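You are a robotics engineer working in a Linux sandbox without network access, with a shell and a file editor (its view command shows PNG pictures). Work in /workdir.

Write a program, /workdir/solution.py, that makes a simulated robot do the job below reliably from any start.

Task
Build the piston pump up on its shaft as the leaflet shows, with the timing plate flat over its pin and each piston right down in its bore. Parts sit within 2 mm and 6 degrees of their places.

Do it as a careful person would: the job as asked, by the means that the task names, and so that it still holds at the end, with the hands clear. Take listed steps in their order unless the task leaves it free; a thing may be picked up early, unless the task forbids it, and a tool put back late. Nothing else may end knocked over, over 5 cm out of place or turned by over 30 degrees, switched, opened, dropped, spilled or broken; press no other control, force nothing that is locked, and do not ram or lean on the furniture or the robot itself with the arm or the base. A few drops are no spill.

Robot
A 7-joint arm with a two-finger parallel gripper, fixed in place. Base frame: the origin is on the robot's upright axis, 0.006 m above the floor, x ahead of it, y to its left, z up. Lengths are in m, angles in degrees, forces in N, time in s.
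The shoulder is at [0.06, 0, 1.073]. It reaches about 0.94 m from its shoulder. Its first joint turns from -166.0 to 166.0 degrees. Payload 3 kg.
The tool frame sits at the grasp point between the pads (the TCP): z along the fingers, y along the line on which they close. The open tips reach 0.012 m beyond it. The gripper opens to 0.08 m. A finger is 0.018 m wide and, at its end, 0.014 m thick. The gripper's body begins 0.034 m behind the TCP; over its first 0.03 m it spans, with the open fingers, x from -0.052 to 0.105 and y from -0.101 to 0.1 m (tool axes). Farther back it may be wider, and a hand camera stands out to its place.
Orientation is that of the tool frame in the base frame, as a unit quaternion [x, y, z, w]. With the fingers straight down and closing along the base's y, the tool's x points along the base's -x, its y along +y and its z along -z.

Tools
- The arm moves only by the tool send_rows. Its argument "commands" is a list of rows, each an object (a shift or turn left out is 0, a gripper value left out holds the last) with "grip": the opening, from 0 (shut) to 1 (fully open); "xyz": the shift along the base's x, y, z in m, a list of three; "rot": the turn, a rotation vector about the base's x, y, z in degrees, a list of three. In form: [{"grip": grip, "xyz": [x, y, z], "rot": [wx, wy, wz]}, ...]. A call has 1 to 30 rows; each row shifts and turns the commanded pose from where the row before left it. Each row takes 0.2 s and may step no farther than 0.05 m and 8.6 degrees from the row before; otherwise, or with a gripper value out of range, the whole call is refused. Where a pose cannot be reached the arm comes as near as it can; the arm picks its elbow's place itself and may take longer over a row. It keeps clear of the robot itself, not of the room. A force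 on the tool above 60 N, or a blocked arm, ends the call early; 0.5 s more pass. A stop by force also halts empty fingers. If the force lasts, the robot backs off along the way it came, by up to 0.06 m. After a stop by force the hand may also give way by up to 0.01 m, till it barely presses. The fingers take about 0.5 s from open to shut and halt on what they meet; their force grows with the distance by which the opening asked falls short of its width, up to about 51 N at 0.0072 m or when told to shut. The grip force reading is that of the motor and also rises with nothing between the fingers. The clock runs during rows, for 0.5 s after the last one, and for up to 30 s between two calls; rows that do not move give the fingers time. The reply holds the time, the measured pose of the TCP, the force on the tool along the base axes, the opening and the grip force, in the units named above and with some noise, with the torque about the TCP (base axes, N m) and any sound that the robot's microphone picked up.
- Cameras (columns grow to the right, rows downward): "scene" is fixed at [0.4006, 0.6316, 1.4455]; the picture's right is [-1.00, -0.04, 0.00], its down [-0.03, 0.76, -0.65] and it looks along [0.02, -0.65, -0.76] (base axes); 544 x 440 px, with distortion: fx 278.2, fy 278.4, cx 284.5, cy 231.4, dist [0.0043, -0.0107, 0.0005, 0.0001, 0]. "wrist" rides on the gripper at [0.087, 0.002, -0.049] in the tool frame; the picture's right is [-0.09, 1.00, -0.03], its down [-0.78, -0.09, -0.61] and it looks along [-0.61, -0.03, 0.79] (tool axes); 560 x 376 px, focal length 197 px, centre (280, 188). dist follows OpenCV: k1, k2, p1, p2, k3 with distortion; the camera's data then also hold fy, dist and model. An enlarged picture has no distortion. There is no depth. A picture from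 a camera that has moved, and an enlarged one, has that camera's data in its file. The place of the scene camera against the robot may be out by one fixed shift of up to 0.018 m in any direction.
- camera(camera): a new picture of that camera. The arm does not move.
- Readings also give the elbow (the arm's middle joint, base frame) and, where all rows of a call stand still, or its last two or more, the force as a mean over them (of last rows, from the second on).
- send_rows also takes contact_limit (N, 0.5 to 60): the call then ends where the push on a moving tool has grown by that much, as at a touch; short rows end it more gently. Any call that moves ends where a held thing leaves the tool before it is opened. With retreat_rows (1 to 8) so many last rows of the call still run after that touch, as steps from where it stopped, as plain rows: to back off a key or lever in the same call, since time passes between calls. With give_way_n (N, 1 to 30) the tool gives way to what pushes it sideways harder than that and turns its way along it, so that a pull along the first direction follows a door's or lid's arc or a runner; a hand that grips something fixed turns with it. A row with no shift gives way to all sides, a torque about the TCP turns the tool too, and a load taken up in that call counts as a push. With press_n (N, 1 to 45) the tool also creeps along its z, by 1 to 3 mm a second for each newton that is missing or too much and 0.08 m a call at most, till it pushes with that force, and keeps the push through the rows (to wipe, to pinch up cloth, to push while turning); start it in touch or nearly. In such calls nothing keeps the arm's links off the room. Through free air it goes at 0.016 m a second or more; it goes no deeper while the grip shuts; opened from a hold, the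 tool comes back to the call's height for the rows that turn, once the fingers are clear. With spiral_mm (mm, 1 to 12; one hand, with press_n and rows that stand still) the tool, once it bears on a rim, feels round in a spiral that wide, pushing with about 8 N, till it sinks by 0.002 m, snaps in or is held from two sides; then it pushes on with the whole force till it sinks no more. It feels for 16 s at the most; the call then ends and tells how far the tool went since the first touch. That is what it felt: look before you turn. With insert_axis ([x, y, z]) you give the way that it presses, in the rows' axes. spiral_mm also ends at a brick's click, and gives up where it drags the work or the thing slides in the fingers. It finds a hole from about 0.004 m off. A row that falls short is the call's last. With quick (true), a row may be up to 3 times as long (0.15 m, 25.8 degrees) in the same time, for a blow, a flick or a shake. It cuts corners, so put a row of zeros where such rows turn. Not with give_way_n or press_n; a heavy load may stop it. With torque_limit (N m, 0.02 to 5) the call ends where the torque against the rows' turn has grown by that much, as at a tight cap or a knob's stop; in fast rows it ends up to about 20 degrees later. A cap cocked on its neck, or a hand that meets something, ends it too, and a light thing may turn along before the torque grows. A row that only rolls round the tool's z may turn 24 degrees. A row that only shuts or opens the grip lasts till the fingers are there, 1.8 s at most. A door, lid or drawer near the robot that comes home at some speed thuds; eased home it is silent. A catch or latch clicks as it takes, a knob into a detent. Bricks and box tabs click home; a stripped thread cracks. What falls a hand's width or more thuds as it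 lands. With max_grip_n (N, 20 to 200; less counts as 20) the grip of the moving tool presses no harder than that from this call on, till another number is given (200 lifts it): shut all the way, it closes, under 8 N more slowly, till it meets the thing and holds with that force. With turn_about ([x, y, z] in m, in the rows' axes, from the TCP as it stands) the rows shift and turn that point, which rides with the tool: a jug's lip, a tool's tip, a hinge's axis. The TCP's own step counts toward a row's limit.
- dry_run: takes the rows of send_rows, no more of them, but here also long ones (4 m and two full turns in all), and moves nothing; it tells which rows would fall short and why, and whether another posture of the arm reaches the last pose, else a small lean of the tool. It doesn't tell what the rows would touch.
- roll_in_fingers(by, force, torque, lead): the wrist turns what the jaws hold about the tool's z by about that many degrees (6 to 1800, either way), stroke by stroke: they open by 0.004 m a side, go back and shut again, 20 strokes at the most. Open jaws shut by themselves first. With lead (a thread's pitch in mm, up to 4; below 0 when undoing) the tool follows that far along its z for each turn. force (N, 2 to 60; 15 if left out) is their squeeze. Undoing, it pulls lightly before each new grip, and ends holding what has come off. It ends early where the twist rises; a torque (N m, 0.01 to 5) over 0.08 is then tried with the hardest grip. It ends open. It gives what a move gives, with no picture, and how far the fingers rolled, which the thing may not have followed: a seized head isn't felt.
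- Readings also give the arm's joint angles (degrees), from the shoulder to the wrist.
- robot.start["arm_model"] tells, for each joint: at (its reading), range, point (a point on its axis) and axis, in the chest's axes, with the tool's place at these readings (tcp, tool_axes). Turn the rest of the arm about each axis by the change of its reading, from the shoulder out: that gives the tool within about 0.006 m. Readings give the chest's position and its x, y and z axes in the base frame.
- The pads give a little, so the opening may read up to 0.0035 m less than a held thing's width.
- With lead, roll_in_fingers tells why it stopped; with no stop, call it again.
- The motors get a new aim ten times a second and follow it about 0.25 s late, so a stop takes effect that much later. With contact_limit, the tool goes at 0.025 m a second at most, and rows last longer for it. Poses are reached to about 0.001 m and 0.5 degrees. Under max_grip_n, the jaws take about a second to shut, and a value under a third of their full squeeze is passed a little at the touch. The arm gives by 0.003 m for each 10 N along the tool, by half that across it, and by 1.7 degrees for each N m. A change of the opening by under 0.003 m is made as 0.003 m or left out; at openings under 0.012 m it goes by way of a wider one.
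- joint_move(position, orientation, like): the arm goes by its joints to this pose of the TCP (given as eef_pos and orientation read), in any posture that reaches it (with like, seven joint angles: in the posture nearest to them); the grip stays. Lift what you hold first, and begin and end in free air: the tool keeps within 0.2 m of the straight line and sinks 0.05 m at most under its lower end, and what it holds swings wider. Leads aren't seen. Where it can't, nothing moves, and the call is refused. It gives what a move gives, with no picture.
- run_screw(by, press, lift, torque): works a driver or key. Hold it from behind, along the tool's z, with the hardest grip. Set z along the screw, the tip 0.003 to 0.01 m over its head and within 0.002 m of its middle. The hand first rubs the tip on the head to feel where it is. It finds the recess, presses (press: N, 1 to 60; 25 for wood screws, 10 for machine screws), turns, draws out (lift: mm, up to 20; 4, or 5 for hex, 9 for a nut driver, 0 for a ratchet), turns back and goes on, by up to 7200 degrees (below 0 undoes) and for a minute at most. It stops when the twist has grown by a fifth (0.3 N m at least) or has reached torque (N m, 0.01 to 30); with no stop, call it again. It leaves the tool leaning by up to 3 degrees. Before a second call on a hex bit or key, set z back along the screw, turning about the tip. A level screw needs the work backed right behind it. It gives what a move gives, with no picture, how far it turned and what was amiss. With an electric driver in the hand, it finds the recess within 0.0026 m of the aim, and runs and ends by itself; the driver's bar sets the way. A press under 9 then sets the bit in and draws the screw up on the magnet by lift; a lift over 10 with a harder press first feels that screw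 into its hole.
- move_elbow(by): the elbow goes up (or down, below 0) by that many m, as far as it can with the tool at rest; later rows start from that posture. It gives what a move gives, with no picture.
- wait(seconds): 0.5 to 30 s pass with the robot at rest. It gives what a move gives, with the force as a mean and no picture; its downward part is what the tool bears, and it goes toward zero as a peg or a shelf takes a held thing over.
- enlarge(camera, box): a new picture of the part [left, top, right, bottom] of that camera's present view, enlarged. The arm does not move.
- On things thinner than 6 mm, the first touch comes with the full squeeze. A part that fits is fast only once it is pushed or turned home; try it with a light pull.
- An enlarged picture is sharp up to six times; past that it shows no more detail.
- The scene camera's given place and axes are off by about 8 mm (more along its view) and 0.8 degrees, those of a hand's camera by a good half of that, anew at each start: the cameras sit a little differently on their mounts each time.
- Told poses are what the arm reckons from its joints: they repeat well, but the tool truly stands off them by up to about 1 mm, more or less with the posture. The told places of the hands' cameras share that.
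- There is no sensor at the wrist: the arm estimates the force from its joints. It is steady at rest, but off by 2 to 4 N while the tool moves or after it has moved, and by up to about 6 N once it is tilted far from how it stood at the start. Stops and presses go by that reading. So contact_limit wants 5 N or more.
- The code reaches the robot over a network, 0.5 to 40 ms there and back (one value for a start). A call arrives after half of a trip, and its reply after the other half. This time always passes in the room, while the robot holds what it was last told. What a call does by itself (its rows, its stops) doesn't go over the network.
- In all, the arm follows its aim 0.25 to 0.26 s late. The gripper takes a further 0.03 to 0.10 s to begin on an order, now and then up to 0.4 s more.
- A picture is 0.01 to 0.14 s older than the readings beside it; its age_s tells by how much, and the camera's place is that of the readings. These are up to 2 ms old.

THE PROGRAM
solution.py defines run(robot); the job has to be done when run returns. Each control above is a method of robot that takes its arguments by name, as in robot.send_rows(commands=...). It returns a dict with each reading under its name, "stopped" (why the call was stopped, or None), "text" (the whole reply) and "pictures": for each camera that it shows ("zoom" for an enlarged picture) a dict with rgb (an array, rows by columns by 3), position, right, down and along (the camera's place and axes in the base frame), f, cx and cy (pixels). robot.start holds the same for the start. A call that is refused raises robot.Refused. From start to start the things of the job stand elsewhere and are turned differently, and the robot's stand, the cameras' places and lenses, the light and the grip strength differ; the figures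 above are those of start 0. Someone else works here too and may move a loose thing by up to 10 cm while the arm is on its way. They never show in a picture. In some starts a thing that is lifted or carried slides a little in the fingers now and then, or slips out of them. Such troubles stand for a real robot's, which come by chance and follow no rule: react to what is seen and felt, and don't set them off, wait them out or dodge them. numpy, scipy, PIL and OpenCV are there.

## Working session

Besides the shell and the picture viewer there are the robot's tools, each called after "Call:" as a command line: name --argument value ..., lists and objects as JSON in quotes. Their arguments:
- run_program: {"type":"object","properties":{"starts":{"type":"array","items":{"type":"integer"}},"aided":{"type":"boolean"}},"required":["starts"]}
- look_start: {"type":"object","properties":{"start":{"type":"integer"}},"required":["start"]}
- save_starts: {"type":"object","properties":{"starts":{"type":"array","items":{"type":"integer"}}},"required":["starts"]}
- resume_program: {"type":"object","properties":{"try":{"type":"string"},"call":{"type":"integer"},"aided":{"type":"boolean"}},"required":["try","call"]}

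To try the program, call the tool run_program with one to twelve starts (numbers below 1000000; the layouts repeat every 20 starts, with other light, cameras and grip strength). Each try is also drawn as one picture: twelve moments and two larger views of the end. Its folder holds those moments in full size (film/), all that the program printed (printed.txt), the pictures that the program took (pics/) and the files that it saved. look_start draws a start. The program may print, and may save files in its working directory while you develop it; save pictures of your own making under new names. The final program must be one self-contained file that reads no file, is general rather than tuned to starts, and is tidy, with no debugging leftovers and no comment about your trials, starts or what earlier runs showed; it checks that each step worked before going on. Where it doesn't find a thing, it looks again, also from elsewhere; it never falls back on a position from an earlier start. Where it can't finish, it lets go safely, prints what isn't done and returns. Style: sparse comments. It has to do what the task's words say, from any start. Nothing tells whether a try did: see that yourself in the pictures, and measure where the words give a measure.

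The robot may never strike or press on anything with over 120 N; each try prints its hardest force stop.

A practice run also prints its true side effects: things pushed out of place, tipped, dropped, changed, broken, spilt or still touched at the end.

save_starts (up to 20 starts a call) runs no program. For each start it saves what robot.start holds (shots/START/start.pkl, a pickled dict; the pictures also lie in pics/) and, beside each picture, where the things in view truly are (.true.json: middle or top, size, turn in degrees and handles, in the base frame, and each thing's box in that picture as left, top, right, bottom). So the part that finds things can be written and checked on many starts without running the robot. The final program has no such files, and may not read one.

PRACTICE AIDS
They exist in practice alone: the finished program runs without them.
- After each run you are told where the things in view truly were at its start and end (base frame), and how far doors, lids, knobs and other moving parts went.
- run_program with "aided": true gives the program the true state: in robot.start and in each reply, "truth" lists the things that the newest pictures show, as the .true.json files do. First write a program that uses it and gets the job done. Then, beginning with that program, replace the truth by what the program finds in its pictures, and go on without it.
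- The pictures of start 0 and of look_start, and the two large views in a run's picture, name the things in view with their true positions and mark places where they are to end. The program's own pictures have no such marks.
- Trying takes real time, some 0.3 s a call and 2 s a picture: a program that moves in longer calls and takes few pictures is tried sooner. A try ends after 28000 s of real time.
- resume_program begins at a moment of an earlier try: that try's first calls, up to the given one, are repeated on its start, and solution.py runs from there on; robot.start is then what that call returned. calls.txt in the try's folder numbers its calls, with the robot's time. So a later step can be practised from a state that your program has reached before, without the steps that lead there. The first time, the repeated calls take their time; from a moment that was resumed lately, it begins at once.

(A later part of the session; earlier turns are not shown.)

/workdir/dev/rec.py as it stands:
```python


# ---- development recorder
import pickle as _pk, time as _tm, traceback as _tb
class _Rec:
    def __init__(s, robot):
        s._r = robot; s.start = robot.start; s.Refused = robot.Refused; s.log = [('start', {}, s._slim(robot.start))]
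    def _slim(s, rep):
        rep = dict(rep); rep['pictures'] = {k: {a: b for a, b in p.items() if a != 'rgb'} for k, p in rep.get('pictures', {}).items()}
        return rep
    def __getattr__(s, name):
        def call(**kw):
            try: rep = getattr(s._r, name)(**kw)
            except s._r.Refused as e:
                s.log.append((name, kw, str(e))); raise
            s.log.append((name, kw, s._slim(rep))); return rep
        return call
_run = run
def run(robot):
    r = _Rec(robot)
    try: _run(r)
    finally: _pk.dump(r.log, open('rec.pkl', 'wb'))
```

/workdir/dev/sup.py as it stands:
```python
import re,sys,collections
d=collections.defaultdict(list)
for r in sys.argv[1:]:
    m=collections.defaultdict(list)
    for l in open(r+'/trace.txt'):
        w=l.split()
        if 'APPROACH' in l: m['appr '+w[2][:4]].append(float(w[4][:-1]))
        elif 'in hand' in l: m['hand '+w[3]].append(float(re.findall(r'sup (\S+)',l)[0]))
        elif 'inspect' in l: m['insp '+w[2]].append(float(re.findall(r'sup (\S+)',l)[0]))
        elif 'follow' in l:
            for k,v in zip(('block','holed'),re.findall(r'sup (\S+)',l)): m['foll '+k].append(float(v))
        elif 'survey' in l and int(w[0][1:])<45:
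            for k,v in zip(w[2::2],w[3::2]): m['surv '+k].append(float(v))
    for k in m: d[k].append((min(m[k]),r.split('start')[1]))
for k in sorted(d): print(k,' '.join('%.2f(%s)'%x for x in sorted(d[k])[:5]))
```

```bash
cd /workdir && cat src/e_job.py
```

```text
# ---------------------------------------------------------------- planning

SPINS = np.arange(28) * 360 / 28
# `direct`: the part can be seated without setting it down for another grasp.
Grasp = namedtuple("Grasp", "pose opening direct")


def span(held):
    """The width of a part between the fingers."""
    part = PARTS[held.shape]
    return held.scale * (part.height if abs(held.pose[1, 2]) > 0.7 else part.width)


def fingers_at(place, yaw, tilt, bite):
    """The hand with its pads' middle over a place and its fingertips `bite` below it."""
    corner = 8.7 * abs(polar(1, tilt)).sum()
    return hand_pose(np.add(place, [0, 0, corner - bite]), yaw, tilt) @ shift(0, 0, -3)


def alike(a, b):
    """Whether two grasps put the fingertips in much the same places."""
    tips = [apply(grasp.pose, [[0, side * (grasp.opening / 2 + 7), 5] for side in (-1, 1)])[:, :2] for grasp in (a, b)]
    return min(norm(tips[0] - other, axis=1).max() for other in (tips[1], tips[1][::-1])) < 3 + a.opening / 15


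def grasps(body):
    """Groups of hand poses for taking a part, the better groups first, and how much higher each may be."""
    part = PARTS[body.shape]
    if lean(body.pose) < 40:
        return [[body.pose @ fingers_at((0, 0, 0), spin, tilt, part.bite * body.scale) for spin in SPINS]
                for tilt in part.tilts], part.bite - 2.5
    toward = bearing(body.pose[:, 2])
    holds = [body.point(0, 0, -depth) for depth in {PISTON: (5, 25, 45), GUIDE: (10,)}.get(part, (part.height / 2,))]
    groups = [[fingers_at(holds[0], toward, tilt, 7)] for tilt in (45, 52, 38)]
    groups += [[fingers_at(hold, toward + side, tilt, 7) for hold in holds for side in (0, 180)]
               for tilt in (0, 20, -20)]
    if part is PISTON:
        groups.append([fingers_at(body.point(0, 0, -27.5), toward + side, 0, 6) @ shift(aside, 0, 0)
                       for side in (90, -90) for aside in (-4, 4)])
    return groups, 3


class Planner:
    def __init__(self, arm, bench):
        self.arm, self.bench = arm, bench
        self.failed = []

    def seats(self, part):
        """The poses in which the next part may end."""
        bench = self.bench
        seat = raised(bench.block.pose, part.top * bench.scale)
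        if part in (RETAINER, PISTON):
            holes = bench.fitted[bench.holed()].pose
            seat = raised(holes, seat[2, 3] - holes[2, 3])
        if part is RETAINER:
            seat[:2, 3] = bench.block.place[:2]
        if part is not PISTON:
            return [seat]
        bores = [seat @ shift(*bench.scale * at, 0) for at in BORES]
        return [bore for bore in bores if all(norm(bore[:3, 3] - body.place) > 8 for body in bench.fitted)]

    def room(self, pose, opening, most, target=None):
        """How far the hand has to stay over a pose, and what that pose costs."""
        bench, cost = self.bench, strain(pose)
        if cost > 150 or pose[2, 2] > -0.3:
            return 0, np.inf
        points = apply(pose, hand_points(round(opening)))
        fixed = bench.pump() + [bench.mat()]
        near, lift = points[clearance(points, fixed) < most + 2], 0.0
        while len(near) and lift <= most and (gap := clearance(near + [0, 0, lift], fixed).min()) < 0.9:
            lift += 1.0 - gap
        others = [body for body in bench.loose if body is not target and norm(body.place - pose[:3, 3]) < 220]
        free = clearance(points + [0, 0, lift], others).min()
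        if lift > most or free < 2:
            return lift, np.inf
        leaflet = Body(LEAFLET_ROOM, bench.block.pose).distance(points[::3]).min()
        beside = bench.block.distance(points + [0, 0, lift + 12]).min()
        return lift, (cost + lift + 0.5 * max(0, 15 - free) ** 2 + 2 * max(0, 5 - leaflet)
                      + max(0, 8 - beside) ** 2)

    def endings(self, held, slack=0):
        """The poses in which a held part can be seated, with their costs, best first."""
        part, options = PARTS[held.shape], []
        for seat in self.seats(part):
            spins = np.arange(0, 359, part.period) if part.period else SPINS
            if part is PISTON:
                radial = bearing(seat[:3, 3] - self.bench.block.place) - hand_values(seat @ inv(held.pose))[3]
                spins = radial + np.array([-15, 0, 15, 165, 180, 195])
            for spin in spins:
                end = seat @ turn("z", spin)
                options.append((self.room(end @ inv(held.pose), span(held) + 3, part.gap + slack)[1], end))
        return sorted((option for option in options if option[0] < np.inf), key=lambda option: option[0])

    def reachable(self, *poses):
        over = self.bench.overhead
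        return self.arm.reaches(*[p for pose in poses for p in (over(pose), pose, over(pose))])

    def best_grasp(self, body, spare):
        """The best grasp from which a part can be seated, else one from which it can be moved."""
        groups, most = grasps(body)
        best, least, others = None, np.inf, []
        for rank, group in enumerate(groups):
            picks = []
            for pose in group:
                opening = span(body.at(inv(pose) @ body.pose)) + spare
                lift, cost = self.room(pose, opening, most, body)
                grasp = Grasp(raised(pose, lift), opening, False)
                if cost < np.inf:
                    picks.append((cost + 4 * rank + 300 * sum(alike(grasp, other) for other in self.failed), grasp))
            picks.sort(key=lambda pick: pick[0])
            others += picks[:2]
            for cost, grasp in picks[:None if body.shape is TIMING.shape else 3]:
                held = body.at(inv(grasp.pose) @ body.pose)
                for more, end in self.endings(held)[:2] if cost < least else ():
                    if cost + more < least - 1 and self.reachable(grasp.pose, end @ inv(held.pose)):
                        best, least = (cost, grasp._replace(direct=True)), cost + more
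            if best and best[0] < 4 * rank + 8:
                break
        for cost, grasp in sorted(others, key=lambda pick: pick[0]):
            if (not best or cost + 200 < best[0]) and self.reachable(grasp.pose):
                return cost, grasp
        return best or (np.inf, None)

    def grasp(self, body):
        """Opens the fingers less where there is no other way."""
        cost, grasp = self.best_grasp(body, 14)
        if cost > 300:
            grasp = min((cost, grasp), self.best_grasp(body, 6), key=lambda pick: pick[0])[1]
        if not grasp:
            raise Trouble(f"there is no way to take the {PARTS[body.shape].name}")
        return grasp

    def resting_pose(self, held, spot):
        """The hand's pose for setting a part on the mat: upright, or else lying handy for a slanted grasp."""
        part, options = PARTS[held.shape], []
        for (angle, height), spin in itertools.product(((0, part.height), (90, part.width)), range(0, 360, 4)):
            rest = (shift(*spot + [0, 0, held.scale * height / 2])
                    @ turn("ZYZ", [bearing(spot - SHOULDER) + 115, angle, spin])
                    @ shift(0, 0, held.scale * part.height / 2))
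            pose = rest @ inv(held.pose)
            lift, cost = self.room(pose, span(held) + 8, 8)
            options.append((cost + angle + abs(hand_values(pose)[5]), raised(pose, lift)))
        for cost, pose in sorted(options, key=lambda option: option[0])[::2][:30]:
            if cost < np.inf and self.reachable(pose):
                return pose
        return hand_pose(spot + [0, 0, 14], bearing(spot - SHOULDER))


# ---------------------------------------------------------------- the job

ORDER = (TIMING, BARREL, GUIDE, RETAINER) + (PISTON,) * 7 + (THRUST,)
IN_BORE = 29.7


def in_seat(body, seat):
    period = PARTS[body.shape].period
    turned = wrap(bearing(body.pose[:, 0]) - bearing(seat[:, 0]), period) if period else 0
    off = body.place - seat[:3, 3]
    return (body.support > LIKELY and norm(off[:2]) < 2.5 and abs(off[2]) < 1.6
            and lean(body.pose) < 4 and abs(turned) < 4)


class Job:
    def __init__(self, robot):
        self.arm = Arm(robot)
        self.eye = Eye(robot, self.arm)
        self.bench = Bench(self.arm, self.eye)
        self.planner = Planner(self.arm, self.bench)
        self.held = None

    @property
    def left(self):
        return ORDER[len(self.bench.fitted):]

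    def find(self, part):
        bench = self.bench
        searches = ({}, {"fallen": part, "swing": 35},
                    {"fallen": part, "swing": -25, "rows": (-260, -90, 80), "columns": range(-420, 421, 210)})
        for search in searches:
            if not bench.known(part):
                bench.survey(**search)
        if not bench.known(part):
            raise Trouble(f"the {part.name} was not found")

        def effort(body):
            failures = sum(norm(grasp.pose[:3, 3] - body.place) < 25 for grasp in self.planner.failed)
            on_pump = norm((body.place - bench.block.place)[:2]) < 45
            return not on_pump, failures + (lean(body.pose) > 40), norm(body.place - SHOULDER)
        return min(bench.known(part), key=effort)

    def hover(self, body):
        """Plans a grasp and brings the hand over it."""
        grasp = self.planner.grasp(body)
        over = raised(grasp.pose, body.corners()[:, 2].max() + 30 - grasp.pose[2, 3])
        if norm(between(self.arm.aim, over)) < 20:
            self.arm.go(over, opening=max(40, grasp.opening))
        else:
            self.bench.travel(over, max(40, grasp.opening))
        return grasp

    def approach(self, part):
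        """Hovers over a part, looking again at each stage. Returns it and its grasp."""
        bench = self.bench
        body = self.find(part)
        bench.view(body.place, bearing(body.place - SHOULDER) + 40)
        bench.scan(body.place, (110, 110), part if lean(body.pose) > 6 else None)
        if not bench.known(part):
            raise Trouble(f"the {part.name} is no longer where it was")
        body = min(bench.known(part), key=lambda other: norm(other.place - body.place))
        if part is PISTON and lean(body.pose) > 40:
            body = bench.size_up(body)
            return body, self.hover(body)
        for _ in range(3):
            grasp = self.hover(body)
            shot = self.eye.close_up(body, 10)
            seen = judged(shot, locate(shot, [body], 10, FREE, bench.pump() + [bench.hand(shot)]))
            bench.loose.remove(body)
            if seen.support < LIKELY:
                raise Trouble(f"the {part.name} is no longer where it was")
            bench.loose.append(seen)
            if norm(seen.place - body.place) < 5 and lean(inv(body.pose) @ seen.pose) < 4:
                pose = shift(*seen.place - body.place) @ grasp.pose
                lift, _ = self.planner.room(pose, grasp.opening, 3, seen)
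                return seen, grasp._replace(pose=raised(pose, lift))
            body = seen
        raise Trouble(f"the {part.name} does not lie still")

    def pick(self, part):
        """Returns whether the part can be seated as it is held."""
        bench, arm = self.bench, self.arm
        body, grasp = self.approach(part)
        pose = grasp.pose
        width = span(body.at(inv(pose) @ body.pose))
        clear = raised(pose, arm.aim[2, 3] - pose[2, 3])
        arm.go(raised(clear, -4), opening=grasp.opening)
        self.planner.failed.append(grasp)
        arm.feel(pose, 6, step=2)
        arm.relax()
        if arm.pose[2, 3] > pose[2, 3] + 2.2:
            raise Trouble(f"the hand met something on its way down to the {part.name}")
        bench.loose.remove(body)
        arm.grip(width + 3)
        self.held = body.at(inv(arm.pose) @ body.pose)
        arm.grip(0)
        if abs(arm.opening + 1.2 - width) > 4:
            self.held = None
            raise Trouble(f"the fingers missed the {part.name}")
        if norm((body.place - bench.block.place)[:2]) < 45:
            clear = raised(bench.overhead(pose), -20)
        if not arm.feel(clear, 22, step=5):
            arm.feel(pose, 10)
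            self.held = None
            raise Trouble(f"the {part.name} is caught on something")
        self.planner.failed.clear()
        return grasp.direct

    def look_in_hand(self):
        """Measures how the part sits between the fingers. Returns whether it was made out."""
        expected, best, least = self.held.at(self.arm.pose @ self.held.pose), None, LIKELY
        for margin, slide, swings in ((7, 5, (-4, 0, 4)), (25, 15, range(-80, 81, 4))):
            shot = self.eye.close_up(expected, margin)
            hand = self.bench.hand(shot)
            guesses = [self.held.at(hand.pose @ turn("y", a) @ self.held.pose) for a in swings]
            seen = locate(shot, guesses, slide, FREE, [hand] + self.bench.pump())
            if seen.support > least:
                best = seen.at(inv(hand.pose) @ seen.pose, seen.support)
            if seen.support > SURE:
                break
            least = max(SURE, seen.support + 0.05)
        self.held = best or self.held
        return bool(best)

    def release(self):
        self.arm.relax()
        self.arm.grip(span(self.held) + 6)
        self.held = None
        self.arm.go(raised(self.arm.aim, self.bench.level(SHAFT_TOP) + 40 - self.arm.aim[2, 3]), step=10)

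    def put_down(self):
        spot = self.bench.bare_spot()
        self.look_in_hand()
        pose = self.planner.resting_pose(self.held, spot)
        self.bench.travel(raised(pose, 55))
        self.arm.feel(pose, 6, step=2.5)
        self.release()
        self.bench.view(spot, bearing(spot - SHOULDER))
        self.bench.scan(spot, (100, 100), self.left[0])

    def insert(self, part):
        """Lowers the held part into its seat and lets go. Returns the seat."""
        bench, arm = self.bench, self.arm
        above = (part.entry + part.height - part.top) * bench.scale + 4
        end = None
        for attempt, aside in enumerate(((0, 0), (0, 0), *polar(0.8, np.arange(0, 360, 120)))):
            if end is None:
                ends = (end for _, end in self.planner.endings(self.held, 1.5)[:12]
                        if self.planner.reachable(end @ inv(self.held.pose)))
                if (end := next(ends, None)) is None:
                    break
                bench.travel(raised(end @ inv(self.held.pose), above + 12))
            before = self.planner.seats(part)[0]
            bench.follow(self.held)
            if not self.look_in_hand():
                raise Trouble(f"the {part.name} can't be made out in the fingers")
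            end = self.planner.seats(part)[0] @ inv(before) @ end
            if not part.period:
                end = end @ turn("z", bearing((inv(end) @ arm.pose @ self.held.pose)[:, 0]))
            goal = shift(*aside, 0) @ end @ inv(self.held.pose)
            lift, cost = self.planner.room(goal, span(self.held) + 3, part.gap + 2)
            if cost == np.inf:
                end = None
                continue
            arm.go(raised(goal, above), step=5)
            deep = goal[2, 3] + (max(lift + 4, 26 * bench.scale) if part is PISTON else lift + 1)
            if not arm.feel(raised(goal, lift + 0.3), 13) and (attempt or part is PISTON) and arm.pose[2, 3] > deep:
                arm.push(deep, 0, 26 + 4 * attempt)
            felt = arm.pose @ self.held.pose
            self.look_in_hand()
            seen = arm.pose @ self.held.pose
            now = seen if norm((seen - felt)[:3, 3]) > 2 or lean(seen) > 8 else felt
            if lean(now) < 8 and now[2, 3] - end[2, 3] < (IN_BORE * bench.scale if part is PISTON else lift + 2):
                self.release()
                return end
            arm.go(raised(goal, above + 8), step=5)
        raise Trouble(f"the {part.name} would not go in")

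    def press(self, seat):
        """Pushes a piston home with the shut fingertips. Returns whether it felt home."""
        arm = self.arm
        radial = bearing(seat[:3, 3] - self.bench.block.place)
        home = min((hand_pose(seat[:3, 3] + [0, 0, 11.7], radial + side) for side in (180, 0)),
                   key=lambda pose: strain(pose) + norm(between(arm.aim, pose)[3:]) / 10)
        arm.go(raised(home, 42))
        arm.grip(0)
        arm.feel(home, 6, step=4)
        proud = arm.push(home[2, 3], 4, 52)
        arm.go(raised(home, 42), step=10)
        return proud < 2

    def inspect(self, guesses):
        shot = self.eye.zoom(np.vstack([guess.corners() for guess in guesses]), 8)
        seen = locate(shot, guesses, 3, FREE, self.bench.pump() + [self.bench.hand(shot)])
        return seen.at(seen.pose, seen.support * colour_fits(shot, seen))

    def settle(self, part, seat):
        """Presses a piston down, and sees that the part lies in its seat."""
        bench = self.bench
        guesses = [Body(part.shape, raised(seat, dz), bench.scale) for dz in (0, 4)]
        if part is PISTON and not (self.press(seat) or self.press(seat)):
            raise Trouble("the piston does not go right down")
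        for swing in (None, 0, 90):
            if swing is not None:
                self.arm.go(hand_pose(bench.block.point(0, 0, SHAFT_TOP + 40), bearing(seat[:3, 3] - SHOULDER) + swing))
            seen = self.inspect(guesses)
            if in_seat(seen, seat):
                pose = seat @ turn("z", bearing(seen.pose[:, 0]) - bearing(seat[:, 0]))
                bench.fitted.append(seen.at(pose))
                return
        raise Trouble(f"the {part.name} is not in its seat")

    def check_pump(self):
        """Sees whether the last part still lies right, and whether the next one has ended up on the pump."""
        bench = self.bench
        ahead = bearing(bench.block.place - SHOULDER)
        bench.travel(hand_pose(bench.block.place + [*polar(20, ahead), SHAFT_TOP + 60], ahead), 80)
        bench.follow()
        if bench.fitted and bench.fitted[-1].shape is not PISTON.shape:
            last = bench.fitted.pop()
            seen = self.inspect(spun(last, PARTS[last.shape].period))
            if seen.support < 0.55 or in_seat(seen, last.pose):
                bench.fitted.append(last)
        part = self.left[0]
        seats = self.planner.seats(part)
        rises = np.arange(0, min(part.entry + part.height - part.top, 45), 4)
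        seen = self.inspect([guess for seat in seats for rise in rises
                             for guess in spun(Body(part.shape, raised(seat, rise), bench.scale), part.period, 8)])
        if seen.support < SURE:
            return
        bench.loose = [body for body in bench.loose if norm(body.place - seen.place) > 10]
        seat = min(seats, key=lambda seat: norm(seat[:3, 3] - seen.place))
        off = seen.place - seat[:3, 3]
        if in_seat(seen, seat) or (part is PISTON and norm(off[:2]) < 4 and off[2] < IN_BORE * bench.scale):
            self.settle(part, seat @ turn("z", 0 if part is PISTON else -wrap(
                bearing(seat[:, 0]) - bearing(seen.pose[:, 0]))))
        else:
            bench.loose.append(seen)

    def let_go(self):
        """Leaves the hand empty and clear of everything."""
        arm = self.arm
        if self.held:
            arm.grip(0)
            if abs(arm.opening - span(self.held)) > 7.5:
                self.held = None
        if self.held:
            arm.go(self.bench.overhead(arm.aim), step=8)
            self.put_down()
        else:
            arm.grip(arm.opening + 8)
            arm.go(self.bench.overhead(arm.aim), step=10)

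    def take_stock(self):
        """After a mishap: empties the hand and finds out where things are now."""
        bench, part, place = self.bench, self.left[0], self.arm.pose[:3, 3]
        self.let_go()
        if norm((place - bench.block.place)[:2]) < 110:
            self.check_pump()
        for swing, fallen in ((0, None), (0, part), (80, part)):
            if len(bench.known(part)) < self.left.count(part):
                bench.view(place, bearing(place - SHOULDER) + swing)
                bench.scan(place, (130, 130), fallen)

    def fit_next(self):
        part = self.left[0]
        if self.pick(part):
            self.settle(part, self.insert(part))
        else:
            self.put_down()

    def set_up(self):
        self.bench.find_block()
        self.bench.calibrate()
        self.bench.survey()

    def run(self):
        step, tries, fitted = self.set_up, 0, 0
        while self.left and tries < 24:
            try:
                step()
                step = self.fit_next
            except Trouble as trouble:
                print(trouble)
                step = step if step == self.set_up else self.take_stock
            tries = tries + 1 if len(self.bench.fitted) <= fitted else 0
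            fitted = max(fitted, len(self.bench.fitted))
        for _ in range(3 if self.bench.block else 0):
            try:
                self.let_go()
                break
            except Trouble as trouble:
                print(trouble)
        if self.left:
            print("Not fitted: " + ", ".join(part.name for part in self.left))


def run(robot):
    Job(robot).run()
```

```bash
cd /workdir && ls runs/021_start4 runs/021_start4/pics | head -60; cat dev/show.py dev/fault.py dev/trace.py dev/build.sh dev/sum.sh
```

```text
runs/021_start4:
calls.txt
film
film.png
pics
printed.txt
rec.pkl
solution.py
trace.txt

runs/021_start4/pics:
071_zoom.json
071_zoom.png
072_wrist.json
072_wrist.png
075_wrist.json
075_wrist.png
076_zoom.json
076_zoom.png
080_zoom.json
080_zoom.png
083_zoom.json
083_zoom.png
087_zoom.json
087_zoom.png
090_zoom.json
090_zoom.png
094_zoom.json
094_zoom.png
097_zoom.json
097_zoom.png
101_zoom.json
101_zoom.png
104_zoom.json
104_zoom.png
107_zoom.json
107_zoom.png
108_zoom.json
108_zoom.png
110_zoom.json
110_zoom.png
111_zoom.json
111_zoom.png
114_zoom.json
114_zoom.png
115_zoom.json
115_zoom.png
117_zoom.json
117_zoom.png
118_zoom.json
118_zoom.png
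121_zoom.json
121_zoom.png
124_zoom.json
124_zoom.png
133_zoom.json
133_zoom.png
134_zoom.json
134_zoom.png
142_zoom.json
exec(open('/workdir/dev/replay.py').read())
cols=int(sys.argv[1]); k=float(sys.argv[2]); ims=[]
for a in sys.argv[3:]:
    if not a.isdigit(): run='/workdir/runs/'+a; log=load(run); continue
    im=picture(run,log,int(a))['rgb'][::-1,::-1,::-1]
    im=cv2.resize(im,(int(560*k),int(376*k)),interpolation=cv2.INTER_AREA); cv2.putText(im,run[-10:]+' #'+a,(3,12),0,0.42,(0,255,255),1); ims.append(im)
sheet(ims,cols)


# ---- development fault injection: opens the fingers during a carry
def _inject():
    rng, count = [], {}
    go = Arm.go
    def faulty(self, *goals, step=40.0, opening=None):
        job = _job[0]
        if not rng: rng.append(np.random.default_rng(int(1e4 * abs(sum(self.robot.start['eef_pos']))) + SEED))
        if job.held and len(goals) == 3:
            part = PARTS[job.held.shape]
            if count.get(part, 0) < (3 if part is PISTON else 1) and rng[0].random() < (0.4 if part is PISTON else 0.8):
                count[part] = count.get(part, 0) + 1
                poses = self.route(goals, step, 7.5); rows = self.rows(poses + [poses[-1]] * 2)
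                k = int(rng[0].integers(3, len(rows) - 2)); rows = rows[:k + 2][:30]
                rows[min(k, 29)]['grip'] = float(min((span(job.held) + 4) / 80, 1))
                self.send(rows); self.aim = poses[min(len(rows), len(poses) - 1)]
                raise Trouble('FAULT ' + part.name)
        return go(self, *goals, step=step, opening=opening)
    Arm.go = faulty
_inject()
print = lambda *a, _p=print, **k: _p(*a, **k) if k or str(a[0]).startswith('Not') else None


# ---- development trace
np.set_printoptions(precision=2, suppress=True, linewidth=200)
_out = open('trace.txt', 'w')
def _say(*a): print(*a, file=_out, flush=True)
def _trace(cls, name, before, after):
    fn = getattr(cls, name)
    def w(self, *a, **k):
        b = before(self, *a) if before else None
        r = fn(self, *a, **k)
        after(self, b, r, *a)
        return r
    setattr(cls, name, w)
def _n(arm):
    r = arm.robot
    return '#%d' % (r.__dict__['i'] if 'i' in r.__dict__ else len(r.log) - 1)
def _nm(x): return 'guid' if x.shape is GUIDE.shape else PARTS[x.shape].name[:4]
def _bd(x): return '%s(%d,%d,%d l%d %.2f)' % (_nm(x), *x.place, lean(x.pose), x.support)
_ti = Trouble.__init__
def _ti2(self, *a): _ti(self, *a); _say(_n(_job[0].arm), 'TROUBLE', *a, hand_values(_job[0].arm.pose).round(0))
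Trouble.__init__ = _ti2
_job = []
_trace(Job, '__init__', None, lambda s, b, r, *a: _job.insert(0, s))
_trace(Bench, 'calibrate', None, lambda s, b, r: _say('block', s.block.place, round(bearing(s.block.pose[:, 0]), 2), round(s.scale, 4), between(np.eye(4), s.eye.fix)))
_trace(Bench, 'survey', None, lambda s, b, r, *a: _say(_n(s.arm), 'survey', ' '.join('%s %.2f' % (_nm(x), x.support) for x in s.loose)))
_trace(Bench, 'scan', None, lambda s, b, r, *a: len(a) > 2 and a[2] and _say(_n(s.arm), 'scan', ' '.join(_bd(x) for x in s.known(a[2]))))
_trace(Job, 'approach', None, lambda s, b, r, *a: _say(_n(s.arm), 'APPROACH', _bd(r[0]), hand_values(r[1].pose).round(0), round(r[1].opening), r[1].direct))
_trace(Job, 'look_in_hand', lambda s, *a: s.held, lambda s, b, r, *a: _say(_n(s.arm), '  in hand', _nm(b), between(b.pose, s.held.pose), 'sup %.2f' % (s.held.support * r), 'w %.1f' % s.arm.opening))
_trace(Job, 'inspect', None, lambda s, b, r, g: _say(_n(s.arm), '  inspect', _nm(r), between(g[0].pose, r.pose), 'sup %.2f' % r.support))
_trace(Bench, 'follow', lambda s, *a: s.block, lambda s, b, r, *a: _say(_n(s.arm), '  follow', between(b.pose, s.block.pose)[[0, 1, 5]], 'sup %.2f' % (s.block.support if s.block is not b else 0), *([(s.fitted[s.holed()].place - s.block.place)[:2], '%.1f' % wrap(bearing(s.fitted[s.holed()].pose[:, 0]) - bearing(s.block.pose[:, 0]), SEVENTH), 'sup %.2f' % s.fitted[s.holed()].support] if s.holed() else [])))
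_trace(Arm, 'feel', None, lambda s, b, r, goal, f: _say(_n(s), '  feel%d' % f, 'ok' if r else 'TOUCH', between(goal, s.pose)[:3], s.reading['wrist_force']))
_trace(Arm, 'push', None, lambda s, b, r, level, *a: _say(_n(s), '  push', round(r, 2), a, '%.0f' % max(l[2]['wrist_force'][2] for l in s.robot.log[-3:] if isinstance(l[2], dict) and 'wrist_force' in l[2])))
_trace(Arm, 'send', None, lambda s, b, r, *a: [_say(_n(s), '  ', l) for l in s.reading['text'].split('\n') if 'heard' in l])
_trace(Job, 'put_down', lambda s: _say(_n(s.arm), 'PUT DOWN'), lambda *a: 0)
_trace(Job, 'settle', None, lambda s, b, r, *a: _say(_n(s.arm), 'FITTED', len(s.bench.fitted)))
cd /workdir && cat src/*.py dev/trace.py dev/rec.py > solution.py && python3 -c "import ast;ast.parse(open('solution.py').read())"
for r in "$@"; do echo "== $r: $(grep -c FITTED $r/trace.txt) fitted; $(grep -c feel13 $r/trace.txt) insertions; pushes: $(grep ' push ' $r/trace.txt | awk '{printf "%s%.1f@%s ", ($4=="(0,"?"h":""), $3, $NF}')"; grep "TROUBLE\|PUT DOWN\|heard\|FAULT" $r/trace.txt | cut -c1-100 | head -${N:-12}; done
```

```bash
cd /workdir && head -30 runs/021_start4/trace.txt | cut -c1-170; echo; head -14 runs/020_start4/trace.txt | cut -c1-170
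```

```text
block [506.91 504.6  795.58] -34.9 0.9629 [-1.04  3.85 -6.59  0.07  0.27 -0.15]
#40 survey reta 0.67 guid 0.72 timi 0.55 barr 0.82 pist 0.68 pist 0.68 pist 0.61 pist 0.74 pist 0.60 thru 0.72 pist 0.72 pist 0.74
#45 APPROACH timi(556,595,753 l0 0.70) [556. 595. 760.  34.   0.  -0.] 69 False
#47   feel6 ok [0.07 0.06 0.58] [-0.5, -1.9, 2.1]
#50   feel22 ok [-0.23 -0.04  0.2 ] [-0.6, 0.5, -1.5]
#50 PUT DOWN
#53   in hand timi [-0.31 -0.18 -0.03  0.01 -0.11  0.01] sup 0.72 w 53.6
#56   feel6 ok [ 0.12 -0.01  0.76] [-2.3, -0.8, 2.5]
#65 scan timi(484,341,760 l0 0.79)
#71 APPROACH timi(484,341,760 l0 0.70) [486. 343. 770.  45.  45.  -0.] 69 True
#73   feel6 ok [-0.33  0.1   0.72] [-2.3, -2.4, 3.2]
#76   feel22 ok [ 0.07 -0.4  -0.16] [-1.7, -0.2, 0.8]
#79   follow [0.11 0.19 0.02] sup 0.78
#80   in hand timi [ 0.37  0.35 -0.05  0.21  0.35  0.2 ] sup 0.71 w 53.8
#83   feel13 ok [-0.47 -0.4  -0.11] [-0.5, -0.1, -2.5]
#84   in hand timi [-0.05  0.    0.03  0.01 -0.55  0.11] sup 0.73 w 53.8
#87   inspect timi [-0.42 -0.51 -0.5  -1.05  0.5  -0.18] sup 0.78
#87 FITTED 1
#92 APPROACH barr(309,385,793 l0 0.72) [309. 386. 795. 101.  -0.  -0.] 68 True
#94   feel6 ok [-0.04  0.01  0.09] [-0.7, 0.7, 0.3]
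#97   feel22 ok [-0.24 -0.39  0.04] [-0.5, -2.2, -5.6]
#99 TROUBLE stopped in row 3: the held thing left the tool; the commanded pose is now the measured one [308. 386. 920. 101.  -0.  -0.]
#109 APPROACH barr(310,385,793 l0 0.74) [310. 385. 795.  99.  -0.   0.] 68 True
#111   feel6 ok [ 0.24 -0.22  0.12] [-0.9, -0.5, -0.9]
#114   feel22 ok [ 0.14 -0.22 -0.1 ] [-0.3, -0.8, -6.1]
#117   follow [-0.   -0.21  0.01] sup 0.77
#118   in hand barr [-0.13 -0.17 -0.15  0.08  0.07 -0.07] sup 0.68 w 53.4
#121   feel13 ok [ 0.34  0.61 -0.03] [-1.7, 0.2, -3.0]
#122   in hand barr [ 0.23 -0.03 -0.12  0.02  0.04  0.04] sup 0.70 w 53.4
#125   inspect barr [ 0.2   0.37 -0.37  0.2   0.03 -0.12] sup 0.77

block [506.92 504.65 795.65] -34.96 0.9611 [-0.92  3.81 -6.38  0.05  0.23 -0.08]
#39 survey timi 0.70 reta 0.67 guid 0.69 barr 0.82 pist 0.54 pist 0.52 pist 0.51 pist 0.65 thru 0.72 pist 0.70 pist 0.63
#44 APPROACH timi(365,570,768 l0 0.73) [363. 570. 776. 185.  45.  -0.] True
#46   feel6 ok [ 0.11 -0.38  0.12] [0.2, 0.0, -3.1]
#49   feel22 ok [ 0.41 -0.18 -0.34] [0.1, -0.3, -3.2]
#51 TROUBLE stopped in row 15: the held thing left the tool; the commanded pose is now the measured one [506. 506. 902. 145.  45.  -1.]
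#56   follow [-0.04  0.07 -0.01] sup 0.84
#57   inspect timi [  -0.92   -7.22   13.68   -7.6    16.41 -168.12] sup 0.16
#61 TROUBLE there is no way to take the timing plate [556. 549. 964.  90.  10.   0.]
#65   follow [ 0.16 -0.02  0.01] sup 0.83
#66   inspect timi [  -0.01   -3.86   40.03    3.4    -6.45 -178.08] sup 0.11
#68 TROUBLE there is no way to take the timing plate [556. 549. 964.  90.  10.  -0.]
#72   follow [-0.05 -0.08  0.  ] sup 0.84
#73   inspect timi [ -0.18  -5.22  11.7    2.4    5.37 -13.1 ] sup 0.13
```

```bash
cd /workdir && python3 dev/show.py 2 1.0 020_start4 44 021_start4 45 71 87
```

```text
(no output)
```

View /workdir/dev/m.png

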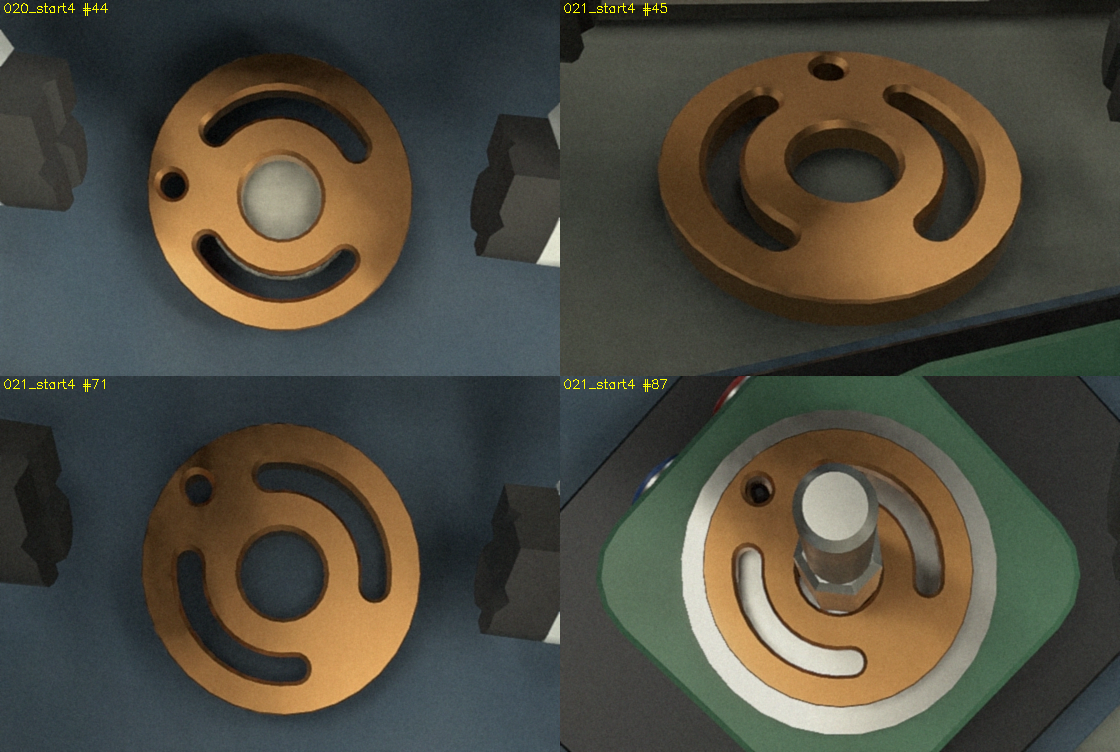

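```bash
cd /workdir && sh dev/build.sh
```

```text
(no output)
```

Call:
run_program --starts '[14,18,19,22,26,27]'

```text
start 14: the program ran to its end; ended at 519 s after 369 calls; force stops 0; side effects: none; picture: runs/022_start14/film.png
truly, at the start (base frame, m): timing plate middle [0.515, 0.369, 0.758], turned -15.0 degrees; piston barrel middle [0.345, 0.444, 0.767], turned 13.0 degrees; retainer guide middle [0.473, 0.212, 0.755], turned 47.0 degrees; retainer plate middle [0.461, 0.446, 0.757], turned -44.0 degrees; thrust plate middle [0.734, -0.06, 0.759], turned 31.0 degrees; slipper piston middle [0.674, 0.15, 0.774], turned -55.0 degrees; slipper piston middle [0.699, 0.114, 0.774], turned -55.0 degrees; slipper piston middle [0.723, 0.079, 0.774], turned -55.0 degrees; slipper piston middle [0.772, 0.02, 0.774], turned -60.0 degrees; slipper piston middle [0.583, 0.036, 0.774], turned -171.0 degrees; slipper piston middle [0.635, 0.027, 0.774], turned 113.0 degrees; slipper piston middle [0.66, -0.009, 0.774], turned 128.0 degrees
truly, at the end (base frame, m): timing plate middle [0.622, 0.262, 0.79], turned -55.0 degrees; piston barrel middle [0.622, 0.262, 0.812], turned -4.0 degrees; retainer plate middle [0.622, 0.262, 0.84], turned -56.0 degrees; thrust plate middle [0.622, 0.262, 0.855], turned 65.0 degrees; slipper piston middle [0.629, 0.246, 0.826], turned -33.0 degrees; slipper piston middle [0.604, 0.26, 0.826], turned 75.0 degrees; slipper piston middle [0.613, 0.247, 0.826], turned -158.0 degrees; port block middle [0.622, 0.262, 0.806], turned -55.0 degrees; piston pump board middle [0.554, 0.215, 0.754], turned -55.0 degrees; leaflet middle [0.889, 0.354, 0.873], turned -54.0 degrees

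start 18: the program ran to its end; ended at 543 s after 380 calls; force stops 0; side effects: none; picture: runs/022_start18/film.png
truly, at the start (base frame, m): timing plate middle [0.489, 0.386, 0.761], turned -9.0 degrees; piston barrel middle [0.301, 0.458, 0.77], turned 164.0 degrees; retainer guide middle [0.328, 0.287, 0.758], turned -42.0 degrees; retainer plate middle [0.426, 0.458, 0.76], turned -38.0 degrees; thrust plate middle [0.769, -0.004, 0.762], turned -25.0 degrees; slipper piston middle [0.676, 0.179, 0.777], turned -49.0 degrees; slipper piston middle [0.705, 0.146, 0.777], turned -49.0 degrees; slipper piston middle [0.734, 0.113, 0.777], turned -49.0 degrees; slipper piston middle [0.77, 0.105, 0.777], turned -63.0 degrees; slipper piston middle [0.598, 0.074, 0.777], turned 10.0 degrees; slipper piston middle [0.633, 0.034, 0.777], turned 79.0 degrees; slipper piston middle [0.653, -0.04, 0.777], turned -34.0 degrees
truly, at the end (base frame, m): timing plate middle [0.61, 0.289, 0.794], turned -49.0 degrees; piston barrel middle [0.611, 0.288, 0.816], turned 106.0 degrees; retainer plate middle [0.611, 0.288, 0.845], turned -49.0 degrees; thrust plate middle [0.61, 0.288, 0.861], turned 4.0 degrees; slipper piston middle [0.62, 0.272, 0.831], turned -19.0 degrees; slipper piston middle [0.593, 0.284, 0.831], turned -93.0 degrees; slipper piston middle [0.604, 0.271, 0.831], turned -6.0 degrees; port block middle [0.61, 0.288, 0.81], turned -49.0 degrees; piston pump board middle [0.547, 0.233, 0.757], turned -49.0 degrees; leaflet middle [0.878, 0.383, 0.876], turned -45.0 degrees

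start 19: the program ran to its end; ended at 629 s after 518 calls; force stops 0; side effects: none; picture: runs/022_start19/film.png
truly, at the start (base frame, m): timing plate middle [0.398, 0.512, 0.763], turned -3.0 degrees; piston barrel middle [0.304, 0.454, 0.772], turned 92.0 degrees; retainer guide middle [0.32, 0.321, 0.759], turned 160.0 degrees; retainer plate middle [0.326, 0.579, 0.762], turned -32.0 degrees; thrust plate middle [0.723, 0.129, 0.764], turned -43.0 degrees; slipper piston middle [0.612, 0.32, 0.779], turned -43.0 degrees; slipper piston middle [0.645, 0.289, 0.779], turned -43.0 degrees; slipper piston middle [0.678, 0.258, 0.779], turned -43.0 degrees; slipper piston middle [0.669, 0.226, 0.779], turned 165.0 degrees; slipper piston middle [0.565, 0.215, 0.779], turned 90.0 degrees; slipper piston middle [0.599, 0.184, 0.779], turned 20.0 degrees; slipper piston middle [0.642, 0.076, 0.779], turned 156.0 degrees
truly, at the end (base frame, m): timing plate middle [0.534, 0.426, 0.796], turned -43.0 degrees; piston barrel middle [0.534, 0.426, 0.819], turned 60.0 degrees; retainer plate middle [0.534, 0.426, 0.849], turned -43.0 degrees; thrust plate middle [0.533, 0.426, 0.866], turned -9.0 degrees; slipper piston middle [0.529, 0.408, 0.835], turned -33.0 degrees; slipper piston middle [0.545, 0.41, 0.834], turned 81.0 degrees; port block middle [0.533, 0.425, 0.813], turned -43.0 degrees; piston pump board middle [0.474, 0.361, 0.758], turned -43.0 degrees; leaflet middle [0.682, 0.59, 0.877], turned -32.0 degrees

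start 22: the program ran to its end; ended at 591 s after 412 calls; force stops 0; side effects: none; picture: runs/022_start22/film.png
truly, at the start (base frame, m): timing plate middle [0.377, 0.541, 0.75], turned 1.0 degrees; piston barrel middle [0.443, 0.388, 0.759], turned -25.0 degrees; retainer guide middle [0.275, 0.436, 0.746], turned -79.0 degrees; retainer plate middle [0.299, 0.603, 0.749], turned -28.0 degrees; thrust plate middle [0.734, 0.194, 0.751], turned -9.0 degrees; slipper piston middle [0.605, 0.364, 0.766], turned -39.0 degrees; slipper piston middle [0.641, 0.336, 0.766], turned -39.0 degrees; slipper piston middle [0.714, 0.343, 0.766], turned -159.0 degrees; slipper piston middle [0.666, 0.245, 0.766], turned -44.0 degrees; slipper piston middle [0.567, 0.255, 0.766], turned 169.0 degrees; slipper piston middle [0.582, 0.21, 0.766], turned 178.0 degrees; slipper piston middle [0.636, 0.17, 0.766], turned 85.0 degrees
truly, at the end (base frame, m): timing plate middle [0.519, 0.464, 0.784], turned -39.0 degrees; piston barrel middle [0.519, 0.464, 0.807], turned -39.0 degrees; retainer plate middle [0.519, 0.464, 0.837], turned -39.0 degrees; thrust plate middle [0.519, 0.464, 0.853], turned 16.0 degrees; slipper piston middle [0.531, 0.449, 0.822], turned 16.0 degrees; slipper piston middle [0.515, 0.446, 0.822], turned -169.0 degrees; port block middle [0.518, 0.464, 0.8], turned -39.0 degrees; piston pump board middle [0.464, 0.395, 0.745], turned -39.0 degrees; leaflet middle [0.698, 0.667, 0.864], turned -26.0 degrees
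stopped in row 5: the held thing left the tool; the commanded pose is now the measured one

start 26: the program ran to its end; ended at 543 s after 410 calls; force stops 0; side effects: none; picture: runs/022_start26/film.png
truly, at the start (base frame, m): timing plate middle [0.473, 0.322, 0.756], turned -4.0 degrees; piston barrel middle [0.414, 0.154, 0.765], turned 91.0 degrees; retainer guide middle [0.457, 0.109, 0.752], turned 138.0 degrees; retainer plate middle [0.403, 0.39, 0.755], turned -33.0 degrees; thrust plate middle [0.785, -0.06, 0.757], turned -44.0 degrees; slipper piston middle [0.679, 0.129, 0.772], turned -44.0 degrees; slipper piston middle [0.711, 0.098, 0.772], turned -44.0 degrees; slipper piston middle [0.744, 0.067, 0.772], turned -44.0 degrees; slipper piston middle [0.783, 0.061, 0.772], turned 101.0 degrees; slipper piston middle [0.621, -0.012, 0.772], turned 78.0 degrees; slipper piston middle [0.661, -0.033, 0.772], turned -128.0 degrees; slipper piston middle [0.696, -0.035, 0.772], turned -20.0 degrees; port block middle [0.603, 0.234, 0.805], turned -44.0 degrees
truly, at the end (base frame, m): timing plate middle [0.604, 0.234, 0.789], turned -44.0 degrees; piston barrel middle [0.604, 0.234, 0.812], turned 111.0 degrees; retainer plate middle [0.604, 0.234, 0.841], turned -43.0 degrees; thrust plate middle [0.604, 0.235, 0.857], turned -11.0 degrees; slipper piston middle [0.599, 0.217, 0.826], turned -61.0 degrees; slipper piston middle [0.615, 0.219, 0.826], turned 54.0 degrees; slipper piston middle [0.587, 0.228, 0.826], turned 70.0 degrees; port block middle [0.604, 0.234, 0.805], turned -44.0 degrees; piston pump board middle [0.544, 0.173, 0.751], turned -44.0 degrees; leaflet middle [0.79, 0.368, 0.87], turned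 -51.0 degrees

start 27: the program ran to its end; ended at 559 s after 413 calls; force stops 0; side effects: none; picture: runs/022_start27/film.png
truly, at the start (base frame, m): timing plate middle [0.581, 0.405, 0.76], turned -19.0 degrees; piston barrel middle [0.391, 0.333, 0.769], turned -82.0 degrees; retainer guide middle [0.384, 0.492, 0.757], turned 6.0 degrees; retainer plate middle [0.533, 0.484, 0.759], turned -48.0 degrees; thrust plate middle [0.777, -0.024, 0.761], turned -59.0 degrees; slipper piston middle [0.725, 0.177, 0.776], turned -59.0 degrees; slipper piston middle [0.748, 0.141, 0.776], turned -59.0 degrees; slipper piston middle [0.77, 0.104, 0.776], turned -59.0 degrees; slipper piston middle [0.791, 0.031, 0.776], turned 134.0 degrees; slipper piston middle [0.657, 0.094, 0.776], turned -50.0 degrees; slipper piston middle [0.652, -0.01, 0.776], turned -177.0 degrees; slipper piston middle [0.688, -0.019, 0.776], turned 145.0 degrees; piston pump board middle [0.611, 0.249, 0.756], turned -59.0 degrees
truly, at the end (base frame, m): timing plate middle [0.681, 0.292, 0.792], turned -59.0 degrees; piston barrel middle [0.681, 0.292, 0.813], turned -110.0 degrees; retainer plate middle [0.681, 0.292, 0.841], turned -58.0 degrees; thrust plate middle [0.681, 0.292, 0.856], turned -27.0 degrees; slipper piston middle [0.663, 0.29, 0.827], turned 79.0 degrees; slipper piston middle [0.687, 0.275, 0.827], turned -167.0 degrees; slipper piston middle [0.672, 0.277, 0.827], turned -44.0 degrees; port block middle [0.681, 0.292, 0.807], turned -59.0 degrees; piston pump board middle [0.611, 0.249, 0.756], turned -59.0 degrees; leaflet middle [0.896, 0.461, 0.875], turned -71.0 degrees
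```

```bash
cd /workdir && N=8 sh dev/sum.sh runs/022_* && python3 dev/sup.py runs/022_*
```

```text
== runs/022_start14: 12 fitted; 12 insertions; pushes: 0.3@14 0.5@17 0.3@15 0.3@13 0.5@12 0.5@12 0.3@13 
== runs/022_start18: 12 fitted; 12 insertions; pushes: 0.3@16 0.3@17 -0.0@15 0.1@15 0.3@13 0.4@12 0.2@14 
== runs/022_start19: 12 fitted; 12 insertions; pushes: 0.2@34 h-1.0@16 0.1@40 h-0.5@11 0.2@33 h0.8@16 0.2@45 h-2.2@16 0.1@38 0.8@35 0.7@31 
== runs/022_start22: 12 fitted; 12 insertions; pushes: 0.6@16 0.8@18 0.6@16 0.5@17 0.6@17 0.9@16 1.0@12 
#50 TROUBLE stopped in row 5: the held thing left the tool; the commanded pose is now the measured o
== runs/022_start26: 12 fitted; 12 insertions; pushes: 0.2@27 0.2@20 -0.1@19 0.1@17 0.2@17 0.2@18 0.1@20 
== runs/022_start27: 12 fitted; 12 insertions; pushes: -0.2@19 0.0@20 -0.3@16 0.2@20 -0.2@20 0.1@15 0.0@28 
appr barr 0.63(14) 0.71(26) 0.74(18) 0.76(22) 0.80(19)
appr guid 0.73(14) 0.74(22) 0.76(27) 0.82(26) 0.83(18)
appr pist 0.57(22) 0.57(27) 0.71(14) 0.72(26) 0.75(19)
appr reta 0.59(14) 0.67(26) 0.74(18) 0.74(22) 0.75(19)
appr thru 0.65(14) 0.71(18) 0.71(22) 0.73(26) 0.75(19)
appr timi 0.66(14) 0.77(18) 0.77(22) 0.77(26) 0.78(19)
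foll block 0.60(22) 0.65(14) 0.71(18) 0.73(26) 0.74(19)
foll holed 0.00(14) 0.53(26) 0.54(22) 0.56(18) 0.59(27)
hand barr 0.57(14) 0.65(26) 0.66(18) 0.67(22) 0.70(27)
hand guid 0.51(14) 0.55(26) 0.60(22) 0.65(18) 0.65(27)
hand pist 0.41(14) 0.56(26) 0.56(27) 0.58(19) 0.59(22)
hand reta 0.58(14) 0.58(26) 0.65(18) 0.67(22) 0.71(19)
hand thru 0.53(14) 0.57(22) 0.59(26) 0.60(18) 0.64(27)
hand timi 0.62(14) 0.69(26) 0.73(18) 0.74(22) 0.74(27)
insp barr 0.66(14) 0.74(26) 0.77(18) 0.77(22) 0.79(19)
insp guid 0.54(14) 0.58(26) 0.66(22) 0.70(18) 0.72(19)
insp pist 0.00(22) 0.56(14) 0.72(26) 0.75(27) 0.78(18)
insp reta 0.62(14) 0.67(26) 0.71(18) 0.73(22) 0.74(27)
insp thru 0.60(14) 0.63(26) 0.69(22) 0.71(18) 0.72(27)
insp timi 0.71(14) 0.76(26) 0.80(19) 0.81(18) 0.83(22)
surv barr 0.72(14) 0.73(22) 0.75(18) 0.77(19) 0.79(26)
surv guid 0.56(26) 0.68(14) 0.68(22) 0.71(18) 0.71(27)
surv pist 0.50(22) 0.50(26) 0.54(18) 0.55(27) 0.58(14)
surv reta 0.55(14) 0.65(26) 0.70(18) 0.70(22) 0.71(19)
surv thru 0.57(27) 0.69(14) 0.69(26) 0.70(22) 0.72(18)
surv timi 0.63(14) 0.66(26) 0.68(22) 0.72(18) 0.73(19)
```

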